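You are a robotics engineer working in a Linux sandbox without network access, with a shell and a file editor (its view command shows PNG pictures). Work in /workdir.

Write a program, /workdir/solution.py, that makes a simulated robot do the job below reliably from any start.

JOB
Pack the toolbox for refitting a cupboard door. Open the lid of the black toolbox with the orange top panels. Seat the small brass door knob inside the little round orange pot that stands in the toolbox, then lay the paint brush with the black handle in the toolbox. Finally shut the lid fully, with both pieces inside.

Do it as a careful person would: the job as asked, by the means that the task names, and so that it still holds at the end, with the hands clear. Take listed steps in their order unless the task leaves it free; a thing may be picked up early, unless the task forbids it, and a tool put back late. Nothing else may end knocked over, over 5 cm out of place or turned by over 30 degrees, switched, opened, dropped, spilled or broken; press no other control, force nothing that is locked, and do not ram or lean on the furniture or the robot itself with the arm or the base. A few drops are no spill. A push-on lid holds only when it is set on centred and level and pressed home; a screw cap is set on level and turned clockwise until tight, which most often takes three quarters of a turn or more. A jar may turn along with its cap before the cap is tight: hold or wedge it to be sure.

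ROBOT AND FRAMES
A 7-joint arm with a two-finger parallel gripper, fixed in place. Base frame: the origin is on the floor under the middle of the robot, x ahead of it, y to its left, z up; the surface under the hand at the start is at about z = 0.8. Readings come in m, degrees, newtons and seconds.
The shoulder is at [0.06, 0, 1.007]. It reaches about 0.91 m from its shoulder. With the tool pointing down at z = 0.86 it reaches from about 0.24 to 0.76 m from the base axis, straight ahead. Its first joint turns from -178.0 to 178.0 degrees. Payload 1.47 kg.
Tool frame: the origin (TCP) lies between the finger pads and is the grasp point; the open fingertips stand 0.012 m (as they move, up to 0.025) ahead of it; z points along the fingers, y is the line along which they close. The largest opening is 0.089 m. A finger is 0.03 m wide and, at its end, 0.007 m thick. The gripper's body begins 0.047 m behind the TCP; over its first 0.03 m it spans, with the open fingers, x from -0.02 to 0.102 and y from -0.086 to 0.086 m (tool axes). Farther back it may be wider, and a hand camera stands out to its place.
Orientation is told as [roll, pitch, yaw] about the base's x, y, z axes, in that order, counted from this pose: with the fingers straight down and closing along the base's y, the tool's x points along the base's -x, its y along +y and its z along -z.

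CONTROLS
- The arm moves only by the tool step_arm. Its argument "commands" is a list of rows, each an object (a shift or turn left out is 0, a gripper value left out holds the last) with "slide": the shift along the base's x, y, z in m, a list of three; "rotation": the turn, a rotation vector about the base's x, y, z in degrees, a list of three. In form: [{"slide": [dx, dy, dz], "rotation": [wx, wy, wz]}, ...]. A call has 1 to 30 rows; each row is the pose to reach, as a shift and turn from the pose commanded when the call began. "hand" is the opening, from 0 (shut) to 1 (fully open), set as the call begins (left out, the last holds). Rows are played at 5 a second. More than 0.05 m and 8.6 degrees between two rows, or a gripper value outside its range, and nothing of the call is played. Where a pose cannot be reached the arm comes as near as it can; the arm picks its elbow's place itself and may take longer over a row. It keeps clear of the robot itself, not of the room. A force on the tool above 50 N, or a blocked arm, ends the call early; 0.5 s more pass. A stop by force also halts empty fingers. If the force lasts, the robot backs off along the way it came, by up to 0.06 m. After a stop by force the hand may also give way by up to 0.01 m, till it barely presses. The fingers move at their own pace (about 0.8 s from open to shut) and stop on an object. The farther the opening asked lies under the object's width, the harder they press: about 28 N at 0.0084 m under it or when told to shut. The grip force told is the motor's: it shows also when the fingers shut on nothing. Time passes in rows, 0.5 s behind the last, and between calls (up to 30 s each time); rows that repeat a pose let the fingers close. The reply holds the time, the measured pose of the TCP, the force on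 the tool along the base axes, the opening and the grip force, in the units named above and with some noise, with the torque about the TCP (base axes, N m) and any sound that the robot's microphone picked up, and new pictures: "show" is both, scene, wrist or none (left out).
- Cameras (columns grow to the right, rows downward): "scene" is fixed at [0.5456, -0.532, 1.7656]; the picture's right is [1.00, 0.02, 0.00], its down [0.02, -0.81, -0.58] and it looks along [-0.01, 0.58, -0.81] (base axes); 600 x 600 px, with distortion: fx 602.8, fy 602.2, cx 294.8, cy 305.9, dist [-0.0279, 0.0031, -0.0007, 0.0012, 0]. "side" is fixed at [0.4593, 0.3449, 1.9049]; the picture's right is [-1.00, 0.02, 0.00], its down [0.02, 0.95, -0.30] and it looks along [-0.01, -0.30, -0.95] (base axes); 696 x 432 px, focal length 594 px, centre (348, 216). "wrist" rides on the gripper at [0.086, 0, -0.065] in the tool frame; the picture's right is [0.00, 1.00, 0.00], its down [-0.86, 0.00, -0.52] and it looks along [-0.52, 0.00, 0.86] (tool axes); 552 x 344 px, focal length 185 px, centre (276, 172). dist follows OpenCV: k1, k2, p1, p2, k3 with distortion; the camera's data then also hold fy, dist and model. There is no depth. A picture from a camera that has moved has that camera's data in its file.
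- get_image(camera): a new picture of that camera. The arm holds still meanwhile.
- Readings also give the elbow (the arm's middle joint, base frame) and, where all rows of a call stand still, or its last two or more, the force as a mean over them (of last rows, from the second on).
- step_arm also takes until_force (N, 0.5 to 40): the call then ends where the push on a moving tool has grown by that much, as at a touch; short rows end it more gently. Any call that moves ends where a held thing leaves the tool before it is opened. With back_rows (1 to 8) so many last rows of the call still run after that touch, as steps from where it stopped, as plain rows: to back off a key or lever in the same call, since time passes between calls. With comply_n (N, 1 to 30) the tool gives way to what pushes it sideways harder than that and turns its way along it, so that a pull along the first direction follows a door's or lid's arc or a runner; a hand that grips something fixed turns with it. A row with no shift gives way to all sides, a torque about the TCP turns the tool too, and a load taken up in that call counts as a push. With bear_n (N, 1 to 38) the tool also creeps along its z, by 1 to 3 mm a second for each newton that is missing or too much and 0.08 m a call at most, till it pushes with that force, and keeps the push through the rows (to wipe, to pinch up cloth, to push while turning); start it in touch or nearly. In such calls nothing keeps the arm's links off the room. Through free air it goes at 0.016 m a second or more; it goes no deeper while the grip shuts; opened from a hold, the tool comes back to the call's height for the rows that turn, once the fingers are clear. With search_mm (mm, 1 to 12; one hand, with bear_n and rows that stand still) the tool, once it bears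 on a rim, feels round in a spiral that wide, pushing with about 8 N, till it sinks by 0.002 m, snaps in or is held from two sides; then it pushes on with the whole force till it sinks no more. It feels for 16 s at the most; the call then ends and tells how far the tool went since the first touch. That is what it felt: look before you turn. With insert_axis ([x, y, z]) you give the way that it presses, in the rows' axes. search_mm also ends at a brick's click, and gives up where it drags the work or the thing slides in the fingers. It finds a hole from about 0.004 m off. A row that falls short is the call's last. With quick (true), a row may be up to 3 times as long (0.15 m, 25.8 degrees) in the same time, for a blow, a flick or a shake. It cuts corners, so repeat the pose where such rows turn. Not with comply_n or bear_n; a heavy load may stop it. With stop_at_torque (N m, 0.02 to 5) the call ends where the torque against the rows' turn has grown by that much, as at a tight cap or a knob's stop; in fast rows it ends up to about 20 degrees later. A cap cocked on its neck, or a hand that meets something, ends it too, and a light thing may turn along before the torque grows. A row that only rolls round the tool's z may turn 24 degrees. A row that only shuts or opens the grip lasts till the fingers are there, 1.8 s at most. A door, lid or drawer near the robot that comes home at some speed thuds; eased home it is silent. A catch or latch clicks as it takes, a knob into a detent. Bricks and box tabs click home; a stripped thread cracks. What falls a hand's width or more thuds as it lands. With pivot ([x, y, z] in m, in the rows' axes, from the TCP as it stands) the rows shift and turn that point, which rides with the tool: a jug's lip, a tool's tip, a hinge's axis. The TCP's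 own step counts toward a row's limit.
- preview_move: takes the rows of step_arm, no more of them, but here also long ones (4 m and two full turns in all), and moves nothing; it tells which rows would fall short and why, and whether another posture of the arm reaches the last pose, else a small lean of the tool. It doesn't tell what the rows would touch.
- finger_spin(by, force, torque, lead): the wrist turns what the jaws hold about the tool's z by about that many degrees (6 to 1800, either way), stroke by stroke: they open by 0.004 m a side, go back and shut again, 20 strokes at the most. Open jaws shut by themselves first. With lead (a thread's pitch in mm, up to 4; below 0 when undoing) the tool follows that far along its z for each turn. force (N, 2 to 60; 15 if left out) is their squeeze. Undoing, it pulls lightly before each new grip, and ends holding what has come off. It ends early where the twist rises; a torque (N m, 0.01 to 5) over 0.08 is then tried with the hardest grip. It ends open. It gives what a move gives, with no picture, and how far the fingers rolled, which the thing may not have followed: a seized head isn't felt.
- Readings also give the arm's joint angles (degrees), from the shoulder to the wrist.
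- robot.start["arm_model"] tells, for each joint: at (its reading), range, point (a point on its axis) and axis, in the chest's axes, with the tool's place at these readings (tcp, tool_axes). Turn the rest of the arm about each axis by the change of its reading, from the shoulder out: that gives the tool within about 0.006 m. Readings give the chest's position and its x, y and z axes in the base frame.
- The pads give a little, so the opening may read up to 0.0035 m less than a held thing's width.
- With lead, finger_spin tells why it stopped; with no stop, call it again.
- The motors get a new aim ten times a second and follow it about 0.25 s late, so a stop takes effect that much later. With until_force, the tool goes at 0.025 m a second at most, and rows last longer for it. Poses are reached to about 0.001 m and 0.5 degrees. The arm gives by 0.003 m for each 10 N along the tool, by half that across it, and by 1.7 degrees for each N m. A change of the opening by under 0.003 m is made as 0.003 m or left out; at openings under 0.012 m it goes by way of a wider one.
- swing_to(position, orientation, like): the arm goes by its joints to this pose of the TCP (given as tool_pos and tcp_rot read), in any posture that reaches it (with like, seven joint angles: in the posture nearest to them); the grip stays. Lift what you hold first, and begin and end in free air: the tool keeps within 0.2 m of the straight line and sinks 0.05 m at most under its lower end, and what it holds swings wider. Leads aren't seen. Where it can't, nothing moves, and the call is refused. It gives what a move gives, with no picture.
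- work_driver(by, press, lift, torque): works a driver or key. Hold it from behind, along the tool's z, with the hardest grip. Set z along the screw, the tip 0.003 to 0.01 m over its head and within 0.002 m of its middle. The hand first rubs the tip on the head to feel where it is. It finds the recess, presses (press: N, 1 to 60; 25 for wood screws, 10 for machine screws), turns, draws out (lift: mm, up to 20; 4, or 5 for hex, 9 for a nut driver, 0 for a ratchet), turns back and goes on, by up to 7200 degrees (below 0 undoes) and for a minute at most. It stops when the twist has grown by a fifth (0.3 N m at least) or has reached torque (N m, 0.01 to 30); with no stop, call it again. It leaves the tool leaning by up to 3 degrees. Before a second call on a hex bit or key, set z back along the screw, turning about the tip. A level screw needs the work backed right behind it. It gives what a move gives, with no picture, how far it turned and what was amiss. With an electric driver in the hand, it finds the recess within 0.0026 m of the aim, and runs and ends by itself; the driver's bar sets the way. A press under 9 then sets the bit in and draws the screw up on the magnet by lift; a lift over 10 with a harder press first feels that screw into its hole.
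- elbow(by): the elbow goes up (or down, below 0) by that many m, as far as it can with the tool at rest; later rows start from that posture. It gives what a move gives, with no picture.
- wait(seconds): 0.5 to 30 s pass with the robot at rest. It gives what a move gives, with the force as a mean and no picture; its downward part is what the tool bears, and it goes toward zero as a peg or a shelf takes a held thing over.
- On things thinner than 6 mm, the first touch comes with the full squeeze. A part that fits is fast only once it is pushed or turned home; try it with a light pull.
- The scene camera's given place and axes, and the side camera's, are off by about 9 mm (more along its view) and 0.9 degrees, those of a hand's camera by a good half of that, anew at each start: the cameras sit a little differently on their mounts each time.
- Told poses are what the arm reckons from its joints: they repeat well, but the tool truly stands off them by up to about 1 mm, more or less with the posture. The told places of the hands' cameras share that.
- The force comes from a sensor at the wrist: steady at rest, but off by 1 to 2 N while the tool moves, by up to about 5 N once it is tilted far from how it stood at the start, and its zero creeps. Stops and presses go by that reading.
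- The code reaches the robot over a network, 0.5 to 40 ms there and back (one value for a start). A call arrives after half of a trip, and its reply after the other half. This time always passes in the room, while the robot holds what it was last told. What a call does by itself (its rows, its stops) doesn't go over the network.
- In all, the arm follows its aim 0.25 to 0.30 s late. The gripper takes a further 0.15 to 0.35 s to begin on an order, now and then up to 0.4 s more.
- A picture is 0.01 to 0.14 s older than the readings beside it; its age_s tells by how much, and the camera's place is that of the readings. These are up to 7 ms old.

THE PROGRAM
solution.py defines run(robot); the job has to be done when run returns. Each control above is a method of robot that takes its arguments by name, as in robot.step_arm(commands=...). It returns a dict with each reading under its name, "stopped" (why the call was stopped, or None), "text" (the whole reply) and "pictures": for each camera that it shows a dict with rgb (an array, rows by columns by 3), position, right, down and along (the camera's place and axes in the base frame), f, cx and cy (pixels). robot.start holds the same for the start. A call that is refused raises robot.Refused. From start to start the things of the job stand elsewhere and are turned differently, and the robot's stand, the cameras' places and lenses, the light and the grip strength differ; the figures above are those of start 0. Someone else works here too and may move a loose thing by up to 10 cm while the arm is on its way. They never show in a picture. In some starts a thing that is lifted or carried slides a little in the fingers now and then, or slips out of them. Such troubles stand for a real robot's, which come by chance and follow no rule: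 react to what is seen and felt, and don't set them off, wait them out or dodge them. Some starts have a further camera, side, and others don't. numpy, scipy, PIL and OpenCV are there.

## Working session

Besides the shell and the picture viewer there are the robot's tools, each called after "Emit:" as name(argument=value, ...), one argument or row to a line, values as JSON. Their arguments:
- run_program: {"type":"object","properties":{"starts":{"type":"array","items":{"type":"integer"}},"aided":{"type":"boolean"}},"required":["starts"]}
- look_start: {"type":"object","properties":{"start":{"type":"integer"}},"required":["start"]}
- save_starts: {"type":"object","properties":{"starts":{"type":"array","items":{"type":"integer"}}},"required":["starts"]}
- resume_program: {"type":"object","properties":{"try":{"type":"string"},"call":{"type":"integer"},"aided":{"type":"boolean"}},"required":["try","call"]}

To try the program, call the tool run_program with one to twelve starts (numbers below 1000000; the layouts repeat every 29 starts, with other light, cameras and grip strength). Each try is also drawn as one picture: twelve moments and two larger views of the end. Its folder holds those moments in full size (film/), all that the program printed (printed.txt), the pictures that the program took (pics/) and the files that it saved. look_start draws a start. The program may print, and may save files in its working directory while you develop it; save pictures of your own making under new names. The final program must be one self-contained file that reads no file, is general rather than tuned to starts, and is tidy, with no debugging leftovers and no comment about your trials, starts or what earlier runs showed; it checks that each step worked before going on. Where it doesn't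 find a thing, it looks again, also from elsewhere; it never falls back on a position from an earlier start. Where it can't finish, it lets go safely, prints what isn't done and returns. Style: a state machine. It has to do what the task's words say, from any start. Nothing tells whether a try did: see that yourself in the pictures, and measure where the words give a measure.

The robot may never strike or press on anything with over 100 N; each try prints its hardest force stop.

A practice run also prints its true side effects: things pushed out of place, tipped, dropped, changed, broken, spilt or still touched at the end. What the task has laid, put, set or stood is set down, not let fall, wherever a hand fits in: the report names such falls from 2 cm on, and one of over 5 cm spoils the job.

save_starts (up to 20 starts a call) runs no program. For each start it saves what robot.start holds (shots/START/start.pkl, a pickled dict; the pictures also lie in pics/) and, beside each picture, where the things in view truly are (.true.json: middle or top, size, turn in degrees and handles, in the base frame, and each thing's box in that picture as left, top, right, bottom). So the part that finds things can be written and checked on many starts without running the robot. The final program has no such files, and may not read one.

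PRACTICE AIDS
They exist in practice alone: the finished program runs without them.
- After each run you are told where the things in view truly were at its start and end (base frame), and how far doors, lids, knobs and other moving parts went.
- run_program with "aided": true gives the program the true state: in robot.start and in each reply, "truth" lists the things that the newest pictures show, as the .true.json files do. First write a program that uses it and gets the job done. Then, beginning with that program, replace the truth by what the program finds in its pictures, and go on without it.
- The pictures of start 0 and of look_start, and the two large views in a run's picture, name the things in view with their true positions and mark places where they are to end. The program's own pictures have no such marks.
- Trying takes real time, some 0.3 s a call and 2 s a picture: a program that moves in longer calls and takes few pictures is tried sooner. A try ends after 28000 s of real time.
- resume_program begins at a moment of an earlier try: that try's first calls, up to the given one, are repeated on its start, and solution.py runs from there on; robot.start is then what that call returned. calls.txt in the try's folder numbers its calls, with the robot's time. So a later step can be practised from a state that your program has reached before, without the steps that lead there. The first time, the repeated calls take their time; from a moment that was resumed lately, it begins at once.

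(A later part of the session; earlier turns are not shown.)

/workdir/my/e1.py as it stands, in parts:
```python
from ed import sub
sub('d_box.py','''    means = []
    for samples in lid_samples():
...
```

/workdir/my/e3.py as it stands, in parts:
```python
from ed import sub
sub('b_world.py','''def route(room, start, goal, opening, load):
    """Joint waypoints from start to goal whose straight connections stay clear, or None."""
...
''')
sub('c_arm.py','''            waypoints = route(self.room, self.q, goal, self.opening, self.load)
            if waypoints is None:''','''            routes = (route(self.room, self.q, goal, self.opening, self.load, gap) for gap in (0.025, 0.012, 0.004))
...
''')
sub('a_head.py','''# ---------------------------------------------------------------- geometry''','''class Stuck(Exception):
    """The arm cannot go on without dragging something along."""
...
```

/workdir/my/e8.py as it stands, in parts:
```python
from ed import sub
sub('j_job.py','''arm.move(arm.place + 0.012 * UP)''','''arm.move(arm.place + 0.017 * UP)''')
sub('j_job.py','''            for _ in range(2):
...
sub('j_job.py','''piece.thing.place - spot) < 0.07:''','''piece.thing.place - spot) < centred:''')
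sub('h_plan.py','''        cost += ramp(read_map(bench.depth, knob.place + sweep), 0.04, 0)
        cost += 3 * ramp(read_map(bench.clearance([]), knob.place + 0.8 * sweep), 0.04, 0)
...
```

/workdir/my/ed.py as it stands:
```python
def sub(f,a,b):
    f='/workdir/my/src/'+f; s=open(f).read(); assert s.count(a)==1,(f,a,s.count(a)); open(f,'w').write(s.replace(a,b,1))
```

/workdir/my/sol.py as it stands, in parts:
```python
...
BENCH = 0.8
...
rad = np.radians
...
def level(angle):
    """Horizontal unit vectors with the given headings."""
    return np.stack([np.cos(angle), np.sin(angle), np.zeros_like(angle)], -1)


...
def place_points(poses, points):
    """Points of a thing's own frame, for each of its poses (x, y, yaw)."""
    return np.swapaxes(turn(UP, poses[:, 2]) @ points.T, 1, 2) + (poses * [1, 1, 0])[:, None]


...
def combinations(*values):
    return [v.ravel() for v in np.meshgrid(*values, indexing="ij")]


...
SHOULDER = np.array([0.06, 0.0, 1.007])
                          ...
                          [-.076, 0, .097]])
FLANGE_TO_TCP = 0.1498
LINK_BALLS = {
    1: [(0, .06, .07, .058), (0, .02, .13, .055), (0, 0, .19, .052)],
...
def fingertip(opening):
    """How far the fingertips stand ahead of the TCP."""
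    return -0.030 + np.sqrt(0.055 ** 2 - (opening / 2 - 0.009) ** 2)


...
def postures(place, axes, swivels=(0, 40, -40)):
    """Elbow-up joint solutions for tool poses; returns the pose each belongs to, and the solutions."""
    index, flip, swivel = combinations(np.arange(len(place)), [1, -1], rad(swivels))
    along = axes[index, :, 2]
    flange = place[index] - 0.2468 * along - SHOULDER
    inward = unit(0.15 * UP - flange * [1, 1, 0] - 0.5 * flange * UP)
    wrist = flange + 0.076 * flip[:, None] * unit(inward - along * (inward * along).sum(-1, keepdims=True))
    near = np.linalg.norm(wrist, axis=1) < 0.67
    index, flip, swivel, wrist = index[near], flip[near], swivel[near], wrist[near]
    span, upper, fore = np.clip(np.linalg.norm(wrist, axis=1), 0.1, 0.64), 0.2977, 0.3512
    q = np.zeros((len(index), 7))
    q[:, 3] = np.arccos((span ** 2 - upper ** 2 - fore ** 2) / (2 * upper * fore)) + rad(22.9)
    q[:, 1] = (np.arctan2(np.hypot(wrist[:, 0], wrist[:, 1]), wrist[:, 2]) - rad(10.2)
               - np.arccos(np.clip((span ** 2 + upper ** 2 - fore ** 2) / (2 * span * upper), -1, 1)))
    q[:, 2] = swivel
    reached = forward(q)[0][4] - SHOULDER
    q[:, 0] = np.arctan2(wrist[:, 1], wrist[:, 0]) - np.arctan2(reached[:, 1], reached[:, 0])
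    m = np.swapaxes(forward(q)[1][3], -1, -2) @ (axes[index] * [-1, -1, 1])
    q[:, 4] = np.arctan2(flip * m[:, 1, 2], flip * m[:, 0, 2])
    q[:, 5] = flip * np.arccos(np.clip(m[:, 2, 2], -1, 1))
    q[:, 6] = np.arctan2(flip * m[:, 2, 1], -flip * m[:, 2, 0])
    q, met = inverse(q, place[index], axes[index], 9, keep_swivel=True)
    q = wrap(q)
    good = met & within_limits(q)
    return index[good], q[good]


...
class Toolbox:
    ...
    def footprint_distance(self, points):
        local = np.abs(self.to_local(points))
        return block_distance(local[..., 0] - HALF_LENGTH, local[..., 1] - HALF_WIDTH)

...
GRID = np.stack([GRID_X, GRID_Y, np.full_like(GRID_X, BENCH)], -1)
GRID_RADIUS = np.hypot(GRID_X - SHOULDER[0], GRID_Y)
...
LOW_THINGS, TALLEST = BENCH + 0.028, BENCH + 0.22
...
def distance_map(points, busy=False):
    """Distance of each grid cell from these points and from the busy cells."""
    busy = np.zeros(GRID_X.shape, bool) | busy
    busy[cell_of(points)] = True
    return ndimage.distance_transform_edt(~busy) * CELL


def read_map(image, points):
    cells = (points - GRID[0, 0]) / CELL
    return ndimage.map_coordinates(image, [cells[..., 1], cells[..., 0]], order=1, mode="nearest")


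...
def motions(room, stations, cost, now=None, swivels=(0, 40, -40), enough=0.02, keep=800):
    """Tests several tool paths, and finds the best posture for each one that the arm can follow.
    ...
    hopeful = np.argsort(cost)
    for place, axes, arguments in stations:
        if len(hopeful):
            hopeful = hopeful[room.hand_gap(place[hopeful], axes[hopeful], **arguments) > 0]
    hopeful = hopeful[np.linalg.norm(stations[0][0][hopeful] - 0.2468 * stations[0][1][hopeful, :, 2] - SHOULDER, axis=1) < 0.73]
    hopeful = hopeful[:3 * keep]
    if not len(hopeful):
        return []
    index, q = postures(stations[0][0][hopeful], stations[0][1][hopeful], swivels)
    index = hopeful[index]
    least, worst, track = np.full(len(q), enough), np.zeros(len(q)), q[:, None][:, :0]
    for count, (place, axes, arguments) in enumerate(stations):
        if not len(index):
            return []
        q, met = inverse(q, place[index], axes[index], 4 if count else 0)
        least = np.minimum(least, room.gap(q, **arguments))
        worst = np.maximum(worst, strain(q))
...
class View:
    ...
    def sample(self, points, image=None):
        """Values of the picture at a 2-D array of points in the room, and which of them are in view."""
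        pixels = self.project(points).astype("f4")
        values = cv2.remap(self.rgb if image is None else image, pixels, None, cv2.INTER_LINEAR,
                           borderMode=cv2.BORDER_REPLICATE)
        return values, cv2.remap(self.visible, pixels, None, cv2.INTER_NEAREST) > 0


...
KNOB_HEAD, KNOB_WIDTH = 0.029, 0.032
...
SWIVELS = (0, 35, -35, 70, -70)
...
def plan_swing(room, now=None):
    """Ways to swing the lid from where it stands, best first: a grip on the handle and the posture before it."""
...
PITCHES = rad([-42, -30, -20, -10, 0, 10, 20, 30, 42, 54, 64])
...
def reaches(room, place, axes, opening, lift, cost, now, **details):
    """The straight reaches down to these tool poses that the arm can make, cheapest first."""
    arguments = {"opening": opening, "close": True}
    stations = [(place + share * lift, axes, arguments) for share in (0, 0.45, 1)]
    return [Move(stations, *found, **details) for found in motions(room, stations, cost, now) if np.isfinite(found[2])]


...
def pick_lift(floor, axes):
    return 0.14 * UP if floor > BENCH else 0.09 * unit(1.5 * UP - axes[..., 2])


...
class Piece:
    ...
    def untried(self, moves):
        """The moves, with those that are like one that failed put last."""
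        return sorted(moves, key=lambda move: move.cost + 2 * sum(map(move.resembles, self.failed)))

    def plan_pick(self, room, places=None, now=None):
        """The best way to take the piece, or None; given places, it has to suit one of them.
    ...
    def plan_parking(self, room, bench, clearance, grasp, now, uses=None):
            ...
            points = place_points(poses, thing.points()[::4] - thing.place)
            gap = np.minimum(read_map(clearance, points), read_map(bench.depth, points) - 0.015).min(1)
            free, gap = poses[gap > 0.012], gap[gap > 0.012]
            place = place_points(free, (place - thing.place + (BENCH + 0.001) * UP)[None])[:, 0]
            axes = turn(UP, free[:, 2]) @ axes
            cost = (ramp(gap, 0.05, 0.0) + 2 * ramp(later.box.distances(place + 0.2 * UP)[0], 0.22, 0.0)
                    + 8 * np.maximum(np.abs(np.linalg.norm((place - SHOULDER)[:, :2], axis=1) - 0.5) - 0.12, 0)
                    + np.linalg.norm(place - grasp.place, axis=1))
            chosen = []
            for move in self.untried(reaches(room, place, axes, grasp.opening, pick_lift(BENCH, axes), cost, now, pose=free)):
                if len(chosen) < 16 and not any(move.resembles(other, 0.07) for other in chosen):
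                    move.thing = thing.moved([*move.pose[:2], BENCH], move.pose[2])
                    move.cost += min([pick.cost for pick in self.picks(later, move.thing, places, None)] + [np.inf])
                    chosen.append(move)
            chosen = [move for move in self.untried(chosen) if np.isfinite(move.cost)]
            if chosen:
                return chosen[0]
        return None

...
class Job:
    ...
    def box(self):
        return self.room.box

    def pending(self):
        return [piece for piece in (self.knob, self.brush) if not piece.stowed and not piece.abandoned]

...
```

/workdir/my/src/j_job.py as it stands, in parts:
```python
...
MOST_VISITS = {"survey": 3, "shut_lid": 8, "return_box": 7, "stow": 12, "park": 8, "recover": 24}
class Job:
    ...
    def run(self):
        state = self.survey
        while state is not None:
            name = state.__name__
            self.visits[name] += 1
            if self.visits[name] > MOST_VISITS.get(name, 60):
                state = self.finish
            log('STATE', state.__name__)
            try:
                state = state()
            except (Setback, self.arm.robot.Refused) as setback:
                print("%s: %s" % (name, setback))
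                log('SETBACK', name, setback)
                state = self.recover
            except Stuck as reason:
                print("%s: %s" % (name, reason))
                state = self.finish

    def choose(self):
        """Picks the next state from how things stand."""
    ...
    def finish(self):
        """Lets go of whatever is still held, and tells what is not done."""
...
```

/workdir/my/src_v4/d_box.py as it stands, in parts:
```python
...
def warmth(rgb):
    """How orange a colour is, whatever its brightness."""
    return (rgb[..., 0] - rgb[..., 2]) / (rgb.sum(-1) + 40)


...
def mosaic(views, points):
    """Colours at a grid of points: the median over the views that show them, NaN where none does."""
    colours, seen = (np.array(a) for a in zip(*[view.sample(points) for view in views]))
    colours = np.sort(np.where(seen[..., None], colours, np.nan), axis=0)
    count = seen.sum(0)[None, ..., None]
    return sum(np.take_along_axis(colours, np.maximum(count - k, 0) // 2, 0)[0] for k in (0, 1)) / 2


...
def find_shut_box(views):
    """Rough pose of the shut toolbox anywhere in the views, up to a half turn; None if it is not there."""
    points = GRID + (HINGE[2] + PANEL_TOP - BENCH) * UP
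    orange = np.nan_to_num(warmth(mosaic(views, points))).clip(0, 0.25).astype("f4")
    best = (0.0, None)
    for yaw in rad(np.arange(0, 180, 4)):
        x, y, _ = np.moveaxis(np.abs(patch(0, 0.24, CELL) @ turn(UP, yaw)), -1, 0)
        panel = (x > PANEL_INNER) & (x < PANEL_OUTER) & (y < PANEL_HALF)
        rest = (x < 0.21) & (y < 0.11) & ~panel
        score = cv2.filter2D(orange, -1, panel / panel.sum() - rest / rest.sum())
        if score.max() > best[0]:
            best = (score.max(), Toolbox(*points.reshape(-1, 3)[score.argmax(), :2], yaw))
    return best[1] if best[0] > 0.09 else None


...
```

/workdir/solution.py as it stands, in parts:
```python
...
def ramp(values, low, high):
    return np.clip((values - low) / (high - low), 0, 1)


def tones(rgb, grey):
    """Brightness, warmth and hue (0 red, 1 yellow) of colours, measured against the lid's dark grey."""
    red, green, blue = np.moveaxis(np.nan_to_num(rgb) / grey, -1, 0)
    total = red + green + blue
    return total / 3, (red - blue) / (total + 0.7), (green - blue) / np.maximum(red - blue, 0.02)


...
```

```bash
cd /workdir/my; cat src/f_things.py; cat lg.sh ed.py; python -c "import pyflakes" 
```

```text
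# ---------------------------------------------------------------- finding the knob, the brush and the pot

def brass(rgb, grey):
    """How much richer and yellower than wood a colour is."""
    _, warm, hue = tones(rgb, grey)
    return ramp(warm + 0.3 * (np.minimum(hue, 0.9) - 0.55), 0.15, 0.24) * ramp(hue, 0.42, 0.5) * ramp(warm, 0.05, 0.08)


def orange(rgb, grey):
    brightness, warm, hue = tones(rgb, grey)
    return ramp(warm, 0.07, 0.14) * ramp(hue, 0.5, 0.42)


def knob_candidates(views, centre, reach, grey):
    """Middles of small brass patches at the height of centre, best first."""
    step = 0.003
    points = patch(centre, reach, step)
    colours = mosaic(views, points)
    image = np.where(np.isnan(colours[..., 0]), 0.1, brass(colours, grey))
    labels, _ = ndimage.label(image > 0.55)
    broad = (np.bincount(labels.ravel())[labels] * step ** 2 > 0.0021) & (labels > 0)
    score = disc_contrast(image * ~broad, 0.015, 0.01, step)[0] - 2.5 * disc_contrast(image, 0.027, 0.02, step)[1]
    peaks = (score == ndimage.maximum_filter(score, 21)) & (score > 0.1)
    return points[peaks][np.argsort(-score[peaks])]


def spot_knob(views, centre, reach, grey):
    """The knob as a lone, round, yellow patch among all that is on the bench; None if there is none."""
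    step = 0.003
    points = patch(centre + 0.026 * UP, reach, step)
    colours = mosaic(views, points)
    brightness, warm, hue = tones(colours, grey)
    yellow = ramp(warm, 0.03, 0.07) * ramp(hue, 0.52, 0.62) * (hue < 1.15) * (brightness > 0.6)
    yellow = np.where(np.isnan(colours[..., 0]), 0.2, yellow)
    rich = yellow * ramp(warm + 0.04 * ramp(brightness, 2.5, 3.2), 0.09, 0.13)
    rich = np.maximum(rich, 0.85 * cv2.morphologyEx(rich, cv2.MORPH_CLOSE, disc(0.01, step).astype("u1")))
    score = disc_contrast(rich, 0.015, 0.01, step)[0] - 2.5 * disc_contrast(yellow, 0.027, 0.02, step)[1]
    return Round(KNOB, points.reshape(-1, 3)[score.argmax()] - 0.026 * UP) if score.max() > 0.4 else None


KNOB_HEAD, KNOB_WIDTH = 0.029, 0.032
KNOB = rings((0.015, 0.0), (0.015, 0.003), (0.006, 0.004), (0.006, 0.017), (0.016, 0.025), (0.016, 0.032), (0.008, 0.035))
POT_RADIUS, POT_HEIGHT = 0.033, 0.044
POT = rings((0.0315, 0.0), (0.0335, POT_HEIGHT))


class Round:
    """A solid of revolution that stands on a level surface, or lies on it with its top towards heading."""

    def __init__(self, shape, place, heading=None):
        self.shape, self.place, self.heading = shape, np.asarray(place, float), heading
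        self.upright = heading is None

    def points(self):
        if self.upright:
            return self.place + self.shape
        lying = (self.shape - UP * self.shape[:, 2].max() / 2) @ (turn(UP, self.heading) @ turn([0, 1, 0], np.pi / 2)).T
        return self.place + lying - UP * lying[:, 2].min()

    def moved(self, place, spin):
        return Round(self.shape, place, None if self.upright else self.heading + spin)

    def balls(self):
        points = self.points()
        middle = (points.min(0) + points.max(0)) / 2
        return np.append(middle, np.linalg.norm(points - middle, axis=1).max())[None]


def silhouette(view, solid, grid):
    """Mask of the points of a level, square grid that the solid covers in a view."""
    rays = solid.points() - view.place
    hits = view.place + rays * (grid[0, 0, 2] - view.place[2]) / rays[:, 2:]
    circles = (16 * (hits - grid[0, 0])[:, :2] / (grid[0, 1, 0] - grid[0, 0, 0])).astype("i4").reshape(-1, RING, 2)
    mask = np.zeros(grid.shape[:2], "f4")
    for pair in zip(circles, circles[1:]):
        cv2.fillConvexPoly(mask, cv2.convexHull(np.vstack(pair)), 1, shift=4)
    return mask


def warm_patch(colours, outside, grey):
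    return ramp(tones(colours, grey)[1], 0.03, 0.075)


def brass_patch(colours, outside, grey):
    """Warm-coloured points, less those that have the colour of any wood that lies around."""
    warm = warm_patch(colours, outside, grey)
    wood = colours[outside & (warm > 0.9)]
    if len(wood) < 0.1 * outside.sum():
        return warm
    change = np.log((colours + 5) / (np.median(wood, 0) + 5))
    shade = change.mean(-1, keepdims=True)
    tint = np.linalg.norm(change - shade, axis=-1)
    return warm * np.maximum(ramp(tint, 0.07, 0.14), ramp(np.abs(shade[..., 0] + 0.15), 0.35, 0.55))


def fit_round(views, shape, seed, floor, patch_of, grey):
    """Fits a standing or lying solid to the coloured patch at a point in the views; None if it does not fit."""
    size, headings = np.abs(shape[:, 0]).max(), [None, *rad(np.arange(0, 360, 15))]
    for _ in range(2):
        grid, best = patch(seed, 2.4 * size, size / 20), (-np.inf,)
        radius = np.linalg.norm(grid - seed, axis=-1) / size
        colours, seen = (np.array(a, "f4") for a in zip(*[view.sample(grid) for view in views]))
        warm = seen * patch_of(colours, (seen > 0) & (radius > 1.7), grey).astype("f4")
        for heading in headings:
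            masks = np.array([silhouette(view, Round(shape, [*seed[:2], floor], heading), grid) for view in views])
            score = sum(cv2.filter2D(evidence, -1, mask, borderType=cv2.BORDER_CONSTANT)
                        for evidence, mask in zip(warm - 0.5 * seen, masks))
            score = np.where(radius < 0.9, score, -np.inf) * (1.05 if heading is None else 1)
            if score.max() > best[0]:
                best = (score.max(), grid.reshape(-1, 3)[score.argmax()], heading, masks)
        _, seed, heading, masks = best
        headings = [None] + ([] if heading is None else list(heading + rad(np.arange(-12, 13, 3))))
    common, either = (warm * masks).sum(), np.maximum(warm * (radius < 1.7), masks * seen).sum()
    in_view = ((masks * seen).sum((1, 2)) > 0.8 * masks.sum((1, 2))).any()
    return Round(shape, [*seed[:2], floor], heading) if in_view and common > 0.5 * either else None


def floor_under(box, point):
    return FLOOR if box.footprint_distance(point) < -0.01 else BENCH


def gloss(view, knob, grey):
    """How far the highlights on a knob stand out from the rest of it; wood and paint have none."""
    grid = patch(knob.place + 0.024 * UP, 0.035, 0.001)
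    colours, seen = view.sample(grid)
    brightness, warm, _ = tones(colours, grey)
    inside = brightness[seen & (warm > 0.04) & (cv2.erode(silhouette(view, knob, grid), np.ones((5, 5), "u1")) > 0)]
    return np.log(np.divide(*np.percentile(inside, [97, 25]))) if len(inside) > 50 else 0.0


def find_knob(view, near, reach, box, grey):
    """The knob within reach of a point, or None."""
    for seed in knob_candidates([view], near * [1, 1, 0] + (BENCH + 0.024) * UP, reach + 0.05, grey)[:4]:
        knob = fit_round([view], KNOB, seed, floor_under(box, seed), brass_patch, grey)
        if knob is not None and np.linalg.norm((seed - near)[:2]) < reach and gloss(view, knob, grey) > 0.3:
            return knob
    return None


def knob_share(views, pot, grey):
    """How much of a knob-sized patch in the pot is yellower than the pot, in the view that shows most."""
    points, shares = patch(pot.place + 0.028 * UP, 0.034, 0.001), []
    mouth = np.linalg.norm((points - pot.place)[..., :2], axis=-1) < 0.016
    for view in views:
        _, warm, hue = tones(cv2.blur(np.nan_to_num(mosaic([view], points)), (4, 4)), grey)
        shares.append(disc_contrast(ramp(hue, 0.4, 0.5) * ramp(warm, 0.05, 0.08), 0.014, 0.002, 0.001)[0][mouth].max())
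    return max(shares)


def hollowness(view, pot):
    """Evidence that a lying pot's heading points to its mouth, which is unevenly lit, and not to its flat base."""
    across, up, _ = np.moveaxis(patch(0, 0.026, 0.001), -1, 0)
    end = pot.place + POT_RADIUS * UP + POT_HEIGHT / 2 * level(pot.heading)
    colours, seen = view.sample(end + across[..., None] * level(pot.heading + np.pi / 2) + up[..., None] * UP)
    red = np.log(colours[..., 0] + 10)[seen & (np.hypot(across, up) < 0.026)]
    facing = ramp(unit(view.place - end) @ level(pot.heading), 0.2, 0.5)
    return (np.subtract(*np.percentile(red, [90, 10])) - 0.3) * facing if len(red) else 0.0


def floor_points(box, height, step=0.002):
    x, y = np.meshgrid(np.arange(-0.194, 0.195, step), np.arange(-0.094, 0.095, step))
    return box.to_base(np.stack([x, y, np.full_like(x, height)], -1))


def find_pot(views, box, grey):
    """The orange pot in the open toolbox, standing or lying; None if it does not show."""
    views, points = into_the_box(views, box), floor_points(box, FLOOR + POT_HEIGHT / 2)
    share = disc_contrast(orange(mosaic(views, points), grey), 0.028, 0.01, 0.002)[0]
    if share.max() < 0.55:
        return None
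    return fit_round(views, POT, points[share > 0.95 * share.max()].mean(0), FLOOR, warm_patch, grey)


def find_contents(views, box, pot, grey):
    """The pot and the tool beside it as solids (end, end, radius, top) in the box's frame."""
    ends = box.to_local(pot.points()).reshape(2, -1, 3).mean(1)
    solids = [(ends[0], ends[1] + 0.05 * UP * pot.upright, POT_RADIUS + 0.001, pot.points()[:, 2].max())]
    middle = pot.points().mean(0)
    points = floor_points(box, FLOOR + 0.016)
    colours = mosaic([view.without(middle + 1.25 * (pot.points() - middle)) for view in views], points)
    local = box.to_local(points)
    coloured = local[ndimage.binary_opening(orange(colours, grey) > 0.5, np.ones((3, 3)))]
    if len(coloured) < 20:
        return solids
    centre = coloured.mean(0)
    along = np.linalg.svd(coloured - centre, full_matrices=False)[2][0]
    first, last = np.percentile((coloured - centre) @ along, [0.5, 99.5])
    solids.append((centre + (first + 0.012) * along, centre + (last - 0.011) * along, 0.0165, RIM))
    brightness = tones(colours, grey)[0]
    shiny = local[brightness > 1.35 * ndimage.median_filter(brightness, 15) + 0.1] - centre
    reach = shiny[np.abs(shiny @ np.cross(UP, along)) < 0.007] @ along
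    side = 1 if (reach > last + 0.01).sum() > (reach < first - 0.01).sum() else -1
    return solids + [(centre, centre + side * 0.15 * along, 0.004, RIM)]


BRUSH_EDGE = np.array([(-0.110, 0.007), (-0.05, 0.0105), (-0.01, 0.007), (0.009, 0.0245), (0.11, 0.0245)])
BRUSH_BANDS = (0.0245, 0.0545, 0.094)
BRUSH_THICKNESS = 0.016


class Brush:
    """The black-handled brush lying flat; its x runs from the handle to the bristles."""

    def __init__(self, place, yaw):
        self.place, self.yaw, self.axes = np.asarray(place, float), yaw, turn(UP, yaw)

    def points(self):
        return self.place + brush_outline() @ self.axes.T

    def moved(self, place, spin):
        return Brush(place, self.yaw + spin)

    def balls(self):
        x = np.linspace(-0.1, 0.1, 9)
        centres = self.place + x[:, None] * self.axes[:, 0] + BRUSH_THICKNESS / 2 * UP
        return np.column_stack([centres, np.where(x < 0, 0.014, 0.026)])


def brush_outline():
    x, side = combinations(np.linspace(-0.11, 0.11, 23), [-1, 0, 1])
    return np.column_stack([x, side * np.interp(x, *BRUSH_EDGE.T), 0 * x])


def brush_candidates(views, centre, reach, grey, least=0.6):
    """Brushes lying at the height of centre, best first: brown bristles, a steel band, then a black handle."""
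    step = 0.003
    points = patch(centre + 0.012 * UP, reach, step)
    brightness, warm, _ = tones(mosaic(views, points), grey)
    brown = ramp(warm, 0.035, 0.065) * ramp(warm, 0.16, 0.13) * ramp(brightness, 2.7, 2.2)
    steel = ramp(brightness, 1.2, 1.7) * (0.3 + 0.7 * ramp(warm, 0.01, -0.008)) * ramp(warm, 0.05, 0.02)
    black = ramp(brightness, 1.9, 1.45) * ramp(np.abs(warm), 0.06, 0.03) * (brightness > 0.05)
    parts = [(brown, [.062, .075, .088], [-.007, .007]), (brown, [.062, .088], [-.018, .018]),
             (steel, [.032, .04, .047], [-.018, 0]), (steel, [.032, .04, .047], [0, .018]),
             (black, [.009, .018], [-.017, 0, .017]), (black, [-.1, -.08, -.06], [0]), (black, [-.04, -.02, -.005], [0]),
             (1 - brown, [.104], [-.018, 0, .018]), (1 - brown, [.062, .088], [-.033, .033])]
    inside, around = disc_contrast(brown, 0.021, 0.018, step)
    likely = (inside - around).ravel()
    order = np.argsort(-likely)[:1200]
    seeds = points.reshape(-1, 3)[order[likely[order] > 0.35]]
    if not len(seeds):
        return []
    index, yaw = combinations(np.arange(len(seeds)), rad(np.arange(0, 360, 5)))
    poses = np.column_stack([(seeds[index] - 0.075 * level(yaw))[:, :2], yaw])
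    score = 1.0
    for image, xs, ys in parts:
        cells = (place_points(poses, np.column_stack(combinations(xs, ys, [0.0]))) - points[0, 0]) / step
        score = score * ndimage.map_coordinates(image, [cells[..., 1], cells[..., 0]], order=1).mean(1)
    found = []
    while score.max() > least and len(found) < 3:
        best = poses[score.argmax()]
        found.append(Brush([best[0], best[1], centre[2]], best[2]))
        score[(np.linalg.norm(poses[:, :2] - best[:2], axis=1) < 0.04) & (np.abs(wrap(poses[:, 2] - best[2])) < 0.6)] = 0
    return found


def fit_brush(views, brush):
    """Refines a brush's pose on its outline and on the bands across its head."""
    x, side = combinations(np.r_[np.linspace(-0.1, -0.02, 9), -0.003, 0.003, np.linspace(0.014, 0.09, 8)], [-1, 1])
    band, y = combinations(BRUSH_BANDS, np.linspace(-0.02, 0.02, 5))
    marks = np.vstack([np.column_stack([x, side * np.interp(x, *BRUSH_EDGE.T), 0.01 + 0 * x]),
                       np.column_stack([band, y, 0.014 + 0 * y])])
    normals = np.array([[0, 1, 0]] * len(x) + [[1, 0, 0]] * len(y))
    marks[:, 2] += brush.place[2]
    pose = np.array([*brush.place[:2], brush.yaw])
    for step in (0.002, 0.0007):
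        offsets = step * np.arange(-4, 5)
        poses = pose + np.column_stack(combinations(offsets, offsets, 12 * offsets))
        score = 0
        for view in views:
            (a, seen), (b, _) = (view.sample(place_points(poses, marks + s * (0.001 + step / 2) * normals)) for s in (1, -1))
            change = np.linalg.norm(np.log((a + 10) / (b + 10)), axis=-1)
            score = score + np.where(seen.all(0), np.sqrt(change), 0).sum(1)
        pose = poses[np.argmax(score)] if np.max(score) > 0 else pose
    return Brush([pose[0], pose[1], brush.place[2]], pose[2])


def find_brush(view, near, reach, box, grey):
    found = brush_candidates([view], near * [1, 1, 0] + floor_under(box, near) * UP, reach + 0.1, grey, 0.45)
    return fit_brush([view], found[0]) if found else None


def brush_in_box(views, box, grey):
    """Whether the brush lies within the walls of the open toolbox, where it is in shadow."""
    found = brush_candidates(views, box.to_base([0, 0, FLOOR]), 0.22, 0.75 * grey, 0.03)
    return any(box.footprint_distance(brush.points()).max() < 0 for brush in found)


def looks_the_same(first, second, brush):
    """Whether a second view shows the place where the brush lay as the first one did, and not shifted."""
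    x, y = np.meshgrid(np.arange(-0.114, 0.115, 0.002), np.arange(-0.03, 0.031, 0.002))
    points = brush.place + np.stack([x, y, 0.011 + 0 * x], -1) @ brush.axes.T
    before, seen = first.sample(points)
    seen &= np.abs(y) < np.interp(x, *BRUSH_EDGE.T) + 0.005
    likeness = []
    for shift in [0, *(0.018 * level(brush.yaw + rad([0, 90, 180, 270])))]:
        after, also_seen = second.sample(points + shift)
        a, b = (np.log(cv2.blur(colours, (3, 3))[seen & also_seen].mean(-1) + 15) for colours in (before, after))
        likeness.append(np.corrcoef(a, b)[0, 1] if len(a) > 300 else 0)
    return likeness[0] > max(0.5, *likeness[1:])
#!/bin/sh
for d in "$@"; do echo "== $d"; grep -vE "photo|^    |^  #" $d/log.txt | sed 's/array//g; s/np.float64//g; s/^STATE /> /' | cut -c1-150 | tr -s ' ' | awk '/^> /{printf "%s ", $2":"; next}{print}'; echo; grep -E "heard|REFUSED|left the tool|above 50|blocked" $d/log.txt | cut -c1-160; done
def sub(f,a,b):
    f='/workdir/my/src/'+f; s=open(f).read(); assert s.count(a)==1,(f,a,s.count(a)); open(f,'w').write(s.replace(a,b,1))Traceback (most recent call last):
  File "<string>", line 1, in <module>
    import pyflakes
ModuleNotFoundError: No module named 'pyflakes'
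```

```bash
cd /workdir/my; cp -r src src_v5
cat > e70.py <<'EOF'
from ed import sub
sub('j_job.py', '''        while state is not None:
            name = state.__name__
            self.visits[name] += 1
            if self.visits[name] > MOST_VISITS.get(name, 60):
                state = self.finish
''', '''        while state != self.finish:
            name = state.__name__
            self.visits[name] += 1
            if self.visits[name] > MOST_VISITS.get(name, 60):
                print("%s: given up after too many attempts" % name)
                break
''')
sub('j_job.py', '''                print("%s: %s" % (name, reason))
                state = self.finish
''', '''                print("%s: %s" % (name, reason))
                break
        self.finish()
''')
sub('f_things.py', '''    brightness, warm, hue = tones(rgb, grey)
    return ramp(warm, 0.07, 0.14)''', '''    _, warm, hue = tones(rgb, grey)
    return ramp(warm, 0.07, 0.14)''')
sub('d_box.py', '''    orange = np.nan_to_num(warmth(mosaic(views, points)))''', '''    warm = np.nan_to_num(warmth(mosaic(views, points)))''')
sub('d_box.py', '''cv2.filter2D(orange, -1, panel''', '''cv2.filter2D(warm, -1, panel''')
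EOF
PYTHONPATH=. python e70.py
cat > mkfinal.sh <<'EOF'
#!/bin/sh
cd /workdir/my; cat src/[a-w]_*.py | grep -vE '^\s*log\(' > final.py; python -m py_compile final.py && cp final.py /workdir/solution.py
EOF
chmod +x mkfinal.sh; ./mkfinal.sh
cat > lint.py <<'EOF'
import ast, sys, builtins, collections
src=open('final.py').read(); t=ast.parse(src)
loads=collections.Counter(n.id for n in ast.walk(t) if isinstance(n,ast.Name) and isinstance(n.ctx,ast.Load))
attrs=collections.Counter(n.attr for n in ast.walk(t) if isinstance(n,ast.Attribute) and isinstance(n.ctx,ast.Load))
top=set()
for n in t.body:
    if isinstance(n,(ast.FunctionDef,ast.ClassDef)): 
        assert n.name not in top, n.name
        top.add(n.name)
    elif isinstance(n,ast.Assign):
        for x in ast.walk(n):
            if isinstance(x,ast.Name) and isinstance(x.ctx,ast.Store): top.add(x.id)
    elif isinstance(n,(ast.Import,ast.ImportFrom)):
        for a in n.names: top.add(a.asname or a.name)
print('unused top', [x for x in top if not loads[x]])
for c in ast.walk(t):
    if isinstance(c,ast.ClassDef):
        for f in c.body:
            if isinstance(f,ast.FunctionDef) and not attrs[f.name] and not f.name.startswith('__'): print('unused method',c.name,f.name)
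print('unused attrs',{n.attr for n in ast.walk(t) if isinstance(n,ast.Attribute) and isinstance(n.ctx,ast.Store) and not attrs[n.attr]})
def funcs(node):
    for n in node.body:
        if isinstance(n,ast.FunctionDef): yield n
        elif isinstance(n,ast.ClassDef): yield from funcs(n)
for f in funcs(t):
    st={n.id for n in ast.walk(f) if isinstance(n,ast.Name) and isinstance(n.ctx,ast.Store)}
    ar={n.arg for n in ast.walk(f) if isinstance(n,ast.arg)}
    st|={n.name for n in ast.walk(f) if isinstance(n,(ast.FunctionDef,ast.ExceptHandler)) and n is not f and n.name}
    ld={n.id for n in ast.walk(f) if isinstance(n,ast.Name) and isinstance(n.ctx,ast.Load)}
    if st-ld-{'_'}: print('unused local',f.name,st-ld-{'_'})
    if ar-ld-{'self'}: print('unused arg',f.name,ar-ld-{'self'})
    und=ld-st-ar-top-set(dir(builtins))
    if und: print('UNDEFINED',f.name,und)
    if (st|ar)&top: print('shadow',f.name,(st|ar)&top)
print('lines',src.count('\n'),'longest',max(map(len,src.split('\n'))), 'over 130:', [i+1 for i,l in enumerate(src.split('\n')) if len(l)>130])
EOF
python lint.py; grep -n "log(" final.py | grep -v "np.log"; grep -n "#" final.py; grep -n -iE "truth|pickle|open\(" final.py
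```

```text
unused top ['run']
unused attrs set()
unused arg warm_patch {'outside'}
unused arg recheck {'first'}
unused arg recheck {'box', 'grey'}
lines 2120 longest 137 over 130: [1320, 1515, 1542, 1571, 1803]
27:# ---------------------------------------------------------------- geometry
99:# ---------------------------------------------------------------- the arm's model
230:# ---------------------------------------------------------------- the toolbox and the room
394:# ---------------------------------------------------------------- planning
496:# ---------------------------------------------------------------- pictures
555:# ---------------------------------------------------------------- driving the arm
693:# ---------------------------------------------------------------- finding the toolbox
839:# ---------------------------------------------------------------- mapping the things on the bench
982:# ---------------------------------------------------------------- finding the knob, the brush and the pot
1283:# ---------------------------------------------------------------- ways to work the lid
1323:# ---------------------------------------------------------------- ways to slide the toolbox
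1397:# ---------------------------------------------------------------- ways to pick and place
1648:# ---------------------------------------------------------------- the job
1730:    # ------------------------------------------------------------ looking
1821:    # ------------------------------------------------------------ making room to work
1920:    # ------------------------------------------------------------ the lid
1985:    # ------------------------------------------------------------ the pieces
```

```bash
cd /workdir/my; awk 'length>124{print NR": "length": "$0}' final.py
```

```text
416: 129:     hopeful = hopeful[np.linalg.norm(stations[0][0][hopeful] - 0.2468 * stations[0][1][hopeful, :, 2] - SHOULDER, axis=1) < 0.73]
676: 126:         heading, pitch, roll, scale = combinations(rad(headings), rad([-30, -15, 0, 15, 30, 45]), rad([0, -20, 20]), [1, 1.3])
1251: 125:             (a, seen), (b, _) = (view.sample(place_points(poses, marks + s * (0.001 + step / 2) * normals)) for s in (1, -1))
1320: 131:     return [(grips[:, index], track[1 if room.box.lid else -1]) for index, track, _ in motions(room, stations, cost, now, SWIVELS)]
1491: 126:             for move in self.untried(reaches(room, place, axes, grasp.opening, pick_lift(BENCH, axes), cost, now, pose=free)):
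1515: 134:         facing, pitch, roll, aside = combinations(rad(np.arange(0, 360, 15)), PITCHES, rad([0, -12, 12, -24, 24]), [0, -0.009, 0.009])
1527: 126:         place = knob.place + point + aside[:, None] * level(heading) - (fingertip(KNOB_WIDTH) - depth)[:, None] * axes[..., 2]
1542: 132:         x, heading, pitch, roll = combinations(ends, room.box.yaw + rad(np.arange(0, 360, 15)), PITCHES, rad([0, -10, 10, -20, 20]))
1571: 137:         index, side, pitch = combinations(np.flatnonzero(spare > 0.002), rad([90, -90]) if grasp is None else [grasp.side], PITCHES[:-2])
1598: 129:         return reaches(room, place, axes, 0.034, pick_lift(brush.place[2], axes), cost, now, grip=grip, pitch=pitch, depth=depth)
1616: 127:         return reaches(room, place, axes, self.RELEASE, 0.145 * UP, cost, now, pitch=pitch, grip=grip + 0 * bed, bed=beds[bed])
1629: 130:         tall = distance_map(SHOULDER, (room.heights > LOW_THINGS) & (GRID_RADIUS < 0.9) | (room.box.footprint_distance(GRID) < 0))
1632: 127:         cost += 3 * ramp(read_map(clearance, knob.place + 0.8 * sweep), 0.04, 0) + 2 * (read_map(clearance, swept) < 0).mean(1)
1803: 133:         spots = GRID[::24, ::24][((distance_map(near, self.bench.depth > 0) < 0.3) & (np.abs(GRID_RADIUS - 0.6) < 0.35))[::24, ::24]]
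1826: 129:         if not plan_swing(shut) or not all(piece.plan_pick(shut if piece.parkings_left else opened) for piece in self.pending()):
```

```bash
cd /workdir/my
cat > e71.py <<'EOF'
from ed import sub
sub('b_world.py', '''    hopeful = hopeful[np.linalg.norm(stations[0][0][hopeful] - 0.2468 * stations[0][1][hopeful, :, 2] - SHOULDER, axis=1) < 0.73]
    hopeful = hopeful[:3 * keep]
''', '''    place, axes, _ = stations[0]
    hopeful = hopeful[np.linalg.norm(place[hopeful] - WRIST_TO_TCP * axes[hopeful, :, 2] - SHOULDER, axis=1) < 0.73][:3 * keep]
''')
sub('b_world.py', '''postures(stations[0][0][hopeful], stations[0][1][hopeful], swivels)''', '''postures(place[hopeful], axes[hopeful], swivels)''')
sub('b_world.py', '''    hopeful = hopeful[np.linalg.norm(place[hopeful] - WRIST_TO_TCP * axes[hopeful, :, 2] - SHOULDER, axis=1) < 0.73][:3 * keep]
''', '''    stretch = np.linalg.norm(place[hopeful] - WRIST_TO_TCP * axes[hopeful, :, 2] - SHOULDER, axis=1)
    hopeful = hopeful[stretch < 0.73][:3 * keep]
''')
sub('a_head.py', 'FLANGE_TO_TCP = 0.1498\n', 'FLANGE_TO_TCP, WRIST_TO_TCP = 0.1498, 0.2468\n')
sub('a_head.py', 'place[index] - 0.2468 * along', 'place[index] - WRIST_TO_TCP * along')
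sub('c_arm.py', '''        heading, pitch, roll, scale = combinations(rad(headings), rad([-30, -15, 0, 15, 30, 45]), rad([0, -20, 20]), [1, 1.3])
''', '''        heading, pitch, roll, scale = combinations(rad(headings), rad([-30, -15, 0, 15, 30, 45]), rad([0, -20, 20]),
                                                   [1, 1.3])
''')
sub('f_things.py', '''        poses = pose + np.column_stack(combinations(offsets, offsets, 12 * offsets))
        score = 0
        for view in views:
            (a, seen), (b, _) = (view.sample(place_points(poses, marks + s * (0.001 + step / 2) * normals)) for s in (1, -1))
''', '''        poses = pose + np.column_stack(combinations(offsets, offsets, 12 * offsets))
        score, across = 0, (0.001 + step / 2) * normals
        for view in views:
            (a, seen), (b, _) = (view.sample(place_points(poses, marks + s * across)) for s in (1, -1))
''')
sub('h_plan.py', '''    return [(grips[:, index], track[1 if room.box.lid else -1]) for index, track, _ in motions(room, stations, cost, now, SWIVELS)]
''', '''    return [(grips[:, index], track[1 if room.box.lid else -1])
            for index, track, _ in motions(room, stations, cost, now, SWIVELS)]
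''')
sub('h_plan.py', '''            chosen = []
            for move in self.untried(reaches(room, place, axes, grasp.opening, pick_lift(BENCH, axes), cost, now, pose=free)):
''', '''            moves, chosen = reaches(room, place, axes, grasp.opening, pick_lift(BENCH, axes), cost, now, pose=free), []
            for move in self.untried(moves):
''')
sub('h_plan.py', '''PITCHES, rad([0, -12, 12, -24, 24]), [0, -0.009, 0.009])
''', '''PITCHES, rad([0, -12, 12, -24, 24]),
                                                  [0, -0.009, 0.009])
''')
sub('h_plan.py', '''        place = knob.place + point + aside[:, None] * level(heading) - (fingertip(KNOB_WIDTH) - depth)[:, None] * axes[..., 2]
''', '''        pinch = knob.place + point + aside[:, None] * level(heading)
        place = pinch - (fingertip(KNOB_WIDTH) - depth)[:, None] * axes[..., 2]
''')
sub('h_plan.py', '''rad(np.arange(0, 360, 15)), PITCHES, rad([0, -10, 10, -20, 20]))
''', '''rad(np.arange(0, 360, 15)), PITCHES,
                                               rad([0, -10, 10, -20, 20]))
''')
sub('h_plan.py', '''        index, side, pitch = combinations(np.flatnonzero(spare > 0.002), rad([90, -90]) if grasp is None else [grasp.side], PITCHES[:-2])
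''', '''        sides = rad([90, -90]) if grasp is None else [grasp.side]
        index, side, pitch = combinations(np.flatnonzero(spare > 0.002), sides, PITCHES[:-2])
''')
sub('h_plan.py', '''        return reaches(room, place, axes, 0.034, pick_lift(brush.place[2], axes), cost, now, grip=grip, pitch=pitch, depth=depth)
''', '''        lift = pick_lift(brush.place[2], axes)
        return reaches(room, place, axes, 0.034, lift, cost, now, grip=grip, pitch=pitch, depth=depth)
''')
sub('h_plan.py', ''', grip=grip + 0 * bed, bed=beds[bed])''', ''', grip=np.full_like(bed, grip))''')
sub('h_plan.py', '''        tall = distance_map(SHOULDER, (room.heights > LOW_THINGS) & (GRID_RADIUS < 0.9) | (room.box.footprint_distance(GRID) < 0))
        cost = 4 * (1 - np.abs(slant)) + 10 * roll ** 2 + np.where(read_map(tall, swept).min(1) > 0.01, 0, np.inf)
        clearance = bench.clearance([])
        cost += 3 * ramp(read_map(clearance, knob.place + 0.8 * sweep), 0.04, 0) + 2 * (read_map(clearance, swept) < 0).mean(1)
''', '''        tall = (room.heights > LOW_THINGS) & (GRID_RADIUS < 0.9) | (room.box.footprint_distance(GRID) < 0)
        free, clearance = read_map(distance_map(SHOULDER, tall), swept).min(1) > 0.01, bench.clearance([])
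        cost = 4 * (1 - np.abs(slant)) + 10 * roll ** 2 + np.where(free, 0, np.inf)
        cost += 3 * ramp(read_map(clearance, knob.place + 0.8 * sweep), 0.04, 0)
        cost += 2 * (read_map(clearance, swept) < 0).mean(1)
''')
sub('j_job.py', '''        spots = GRID[::24, ::24][((distance_map(near, self.bench.depth > 0) < 0.3) & (np.abs(GRID_RADIUS - 0.6) < 0.35))[::24, ::24]]
''', '''        likely = (distance_map(near, self.bench.depth > 0) < 0.3) & (np.abs(GRID_RADIUS - 0.6) < 0.35)
        spots = GRID[::24, ::24][likely[::24, ::24]]
''')
sub('j_job.py', '''        if not plan_swing(shut) or not all(piece.plan_pick(shut if piece.parkings_left else opened) for piece in self.pending()):
''', '''        picks = (piece.plan_pick(shut if piece.parkings_left else opened) for piece in self.pending())
        if not plan_swing(shut) or not all(picks):
''')
EOF
PYTHONPATH=. python e71.py && ./mkfinal.sh && python lint.py; awk 'length>124{print NR": "length": "$0}' final.py; cat src/[a-w]_*.py > sol.py; cat t62.py | head -40
```

```text
unused top ['run']
unused attrs set()
unused arg warm_patch {'outside'}
unused arg recheck {'first'}
unused arg recheck {'box', 'grey'}
lines 2131 longest 124 over 130: []
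from lay import *
from multiprocessing import Pool
def one(d):
    J=job(0,'/workdir/runs/'+d); k=J.knob.thing.place; u=unit((k-SHOULDER)*[1,1,0]); out=[]; B=J.piece=J.brush
    for R in (.925,.96):
        J.knob.thing=K=Round(KNOB,SHOULDER*[1,1,0]+R*u+BENCH*UP); t=time.time(); S=B.strokes(J.room,J.bench,K)
        if not S: out.append('no stroke'); continue
        p=B.plan_pick(J.room,S,J.arm.q); w='direct'
        if not p:
            g=B.plan_pick(J.room,None,J.arm.q); m=J.parking(g,S); w='relaid'
            if not m: out.append('no parking'); continue
            p=B.picks(J.room,m.thing,S,None)[0]
        s=next(m for m in S if (m.grip,m.pitch)==(p.grip,p.pitch))
        out.append('%s g%d p%d gain %.3f c%.1f'%(w,p.grip,np.degrees(p.pitch).round(),-s.sweep@u,p.cost))
    return d,out,round(time.time()-t,1)
with Pool(2) as P:
    for r in P.map(one,['027_start219','028_start234','028_start240','028_start245','028_start249','028_start251','028_start252','028_start254','027_start209','027_start210','027_start213','027_start214','027_start218','027_start221','026_start226','026_start206','026_start217','027_start231']): print(r)
```

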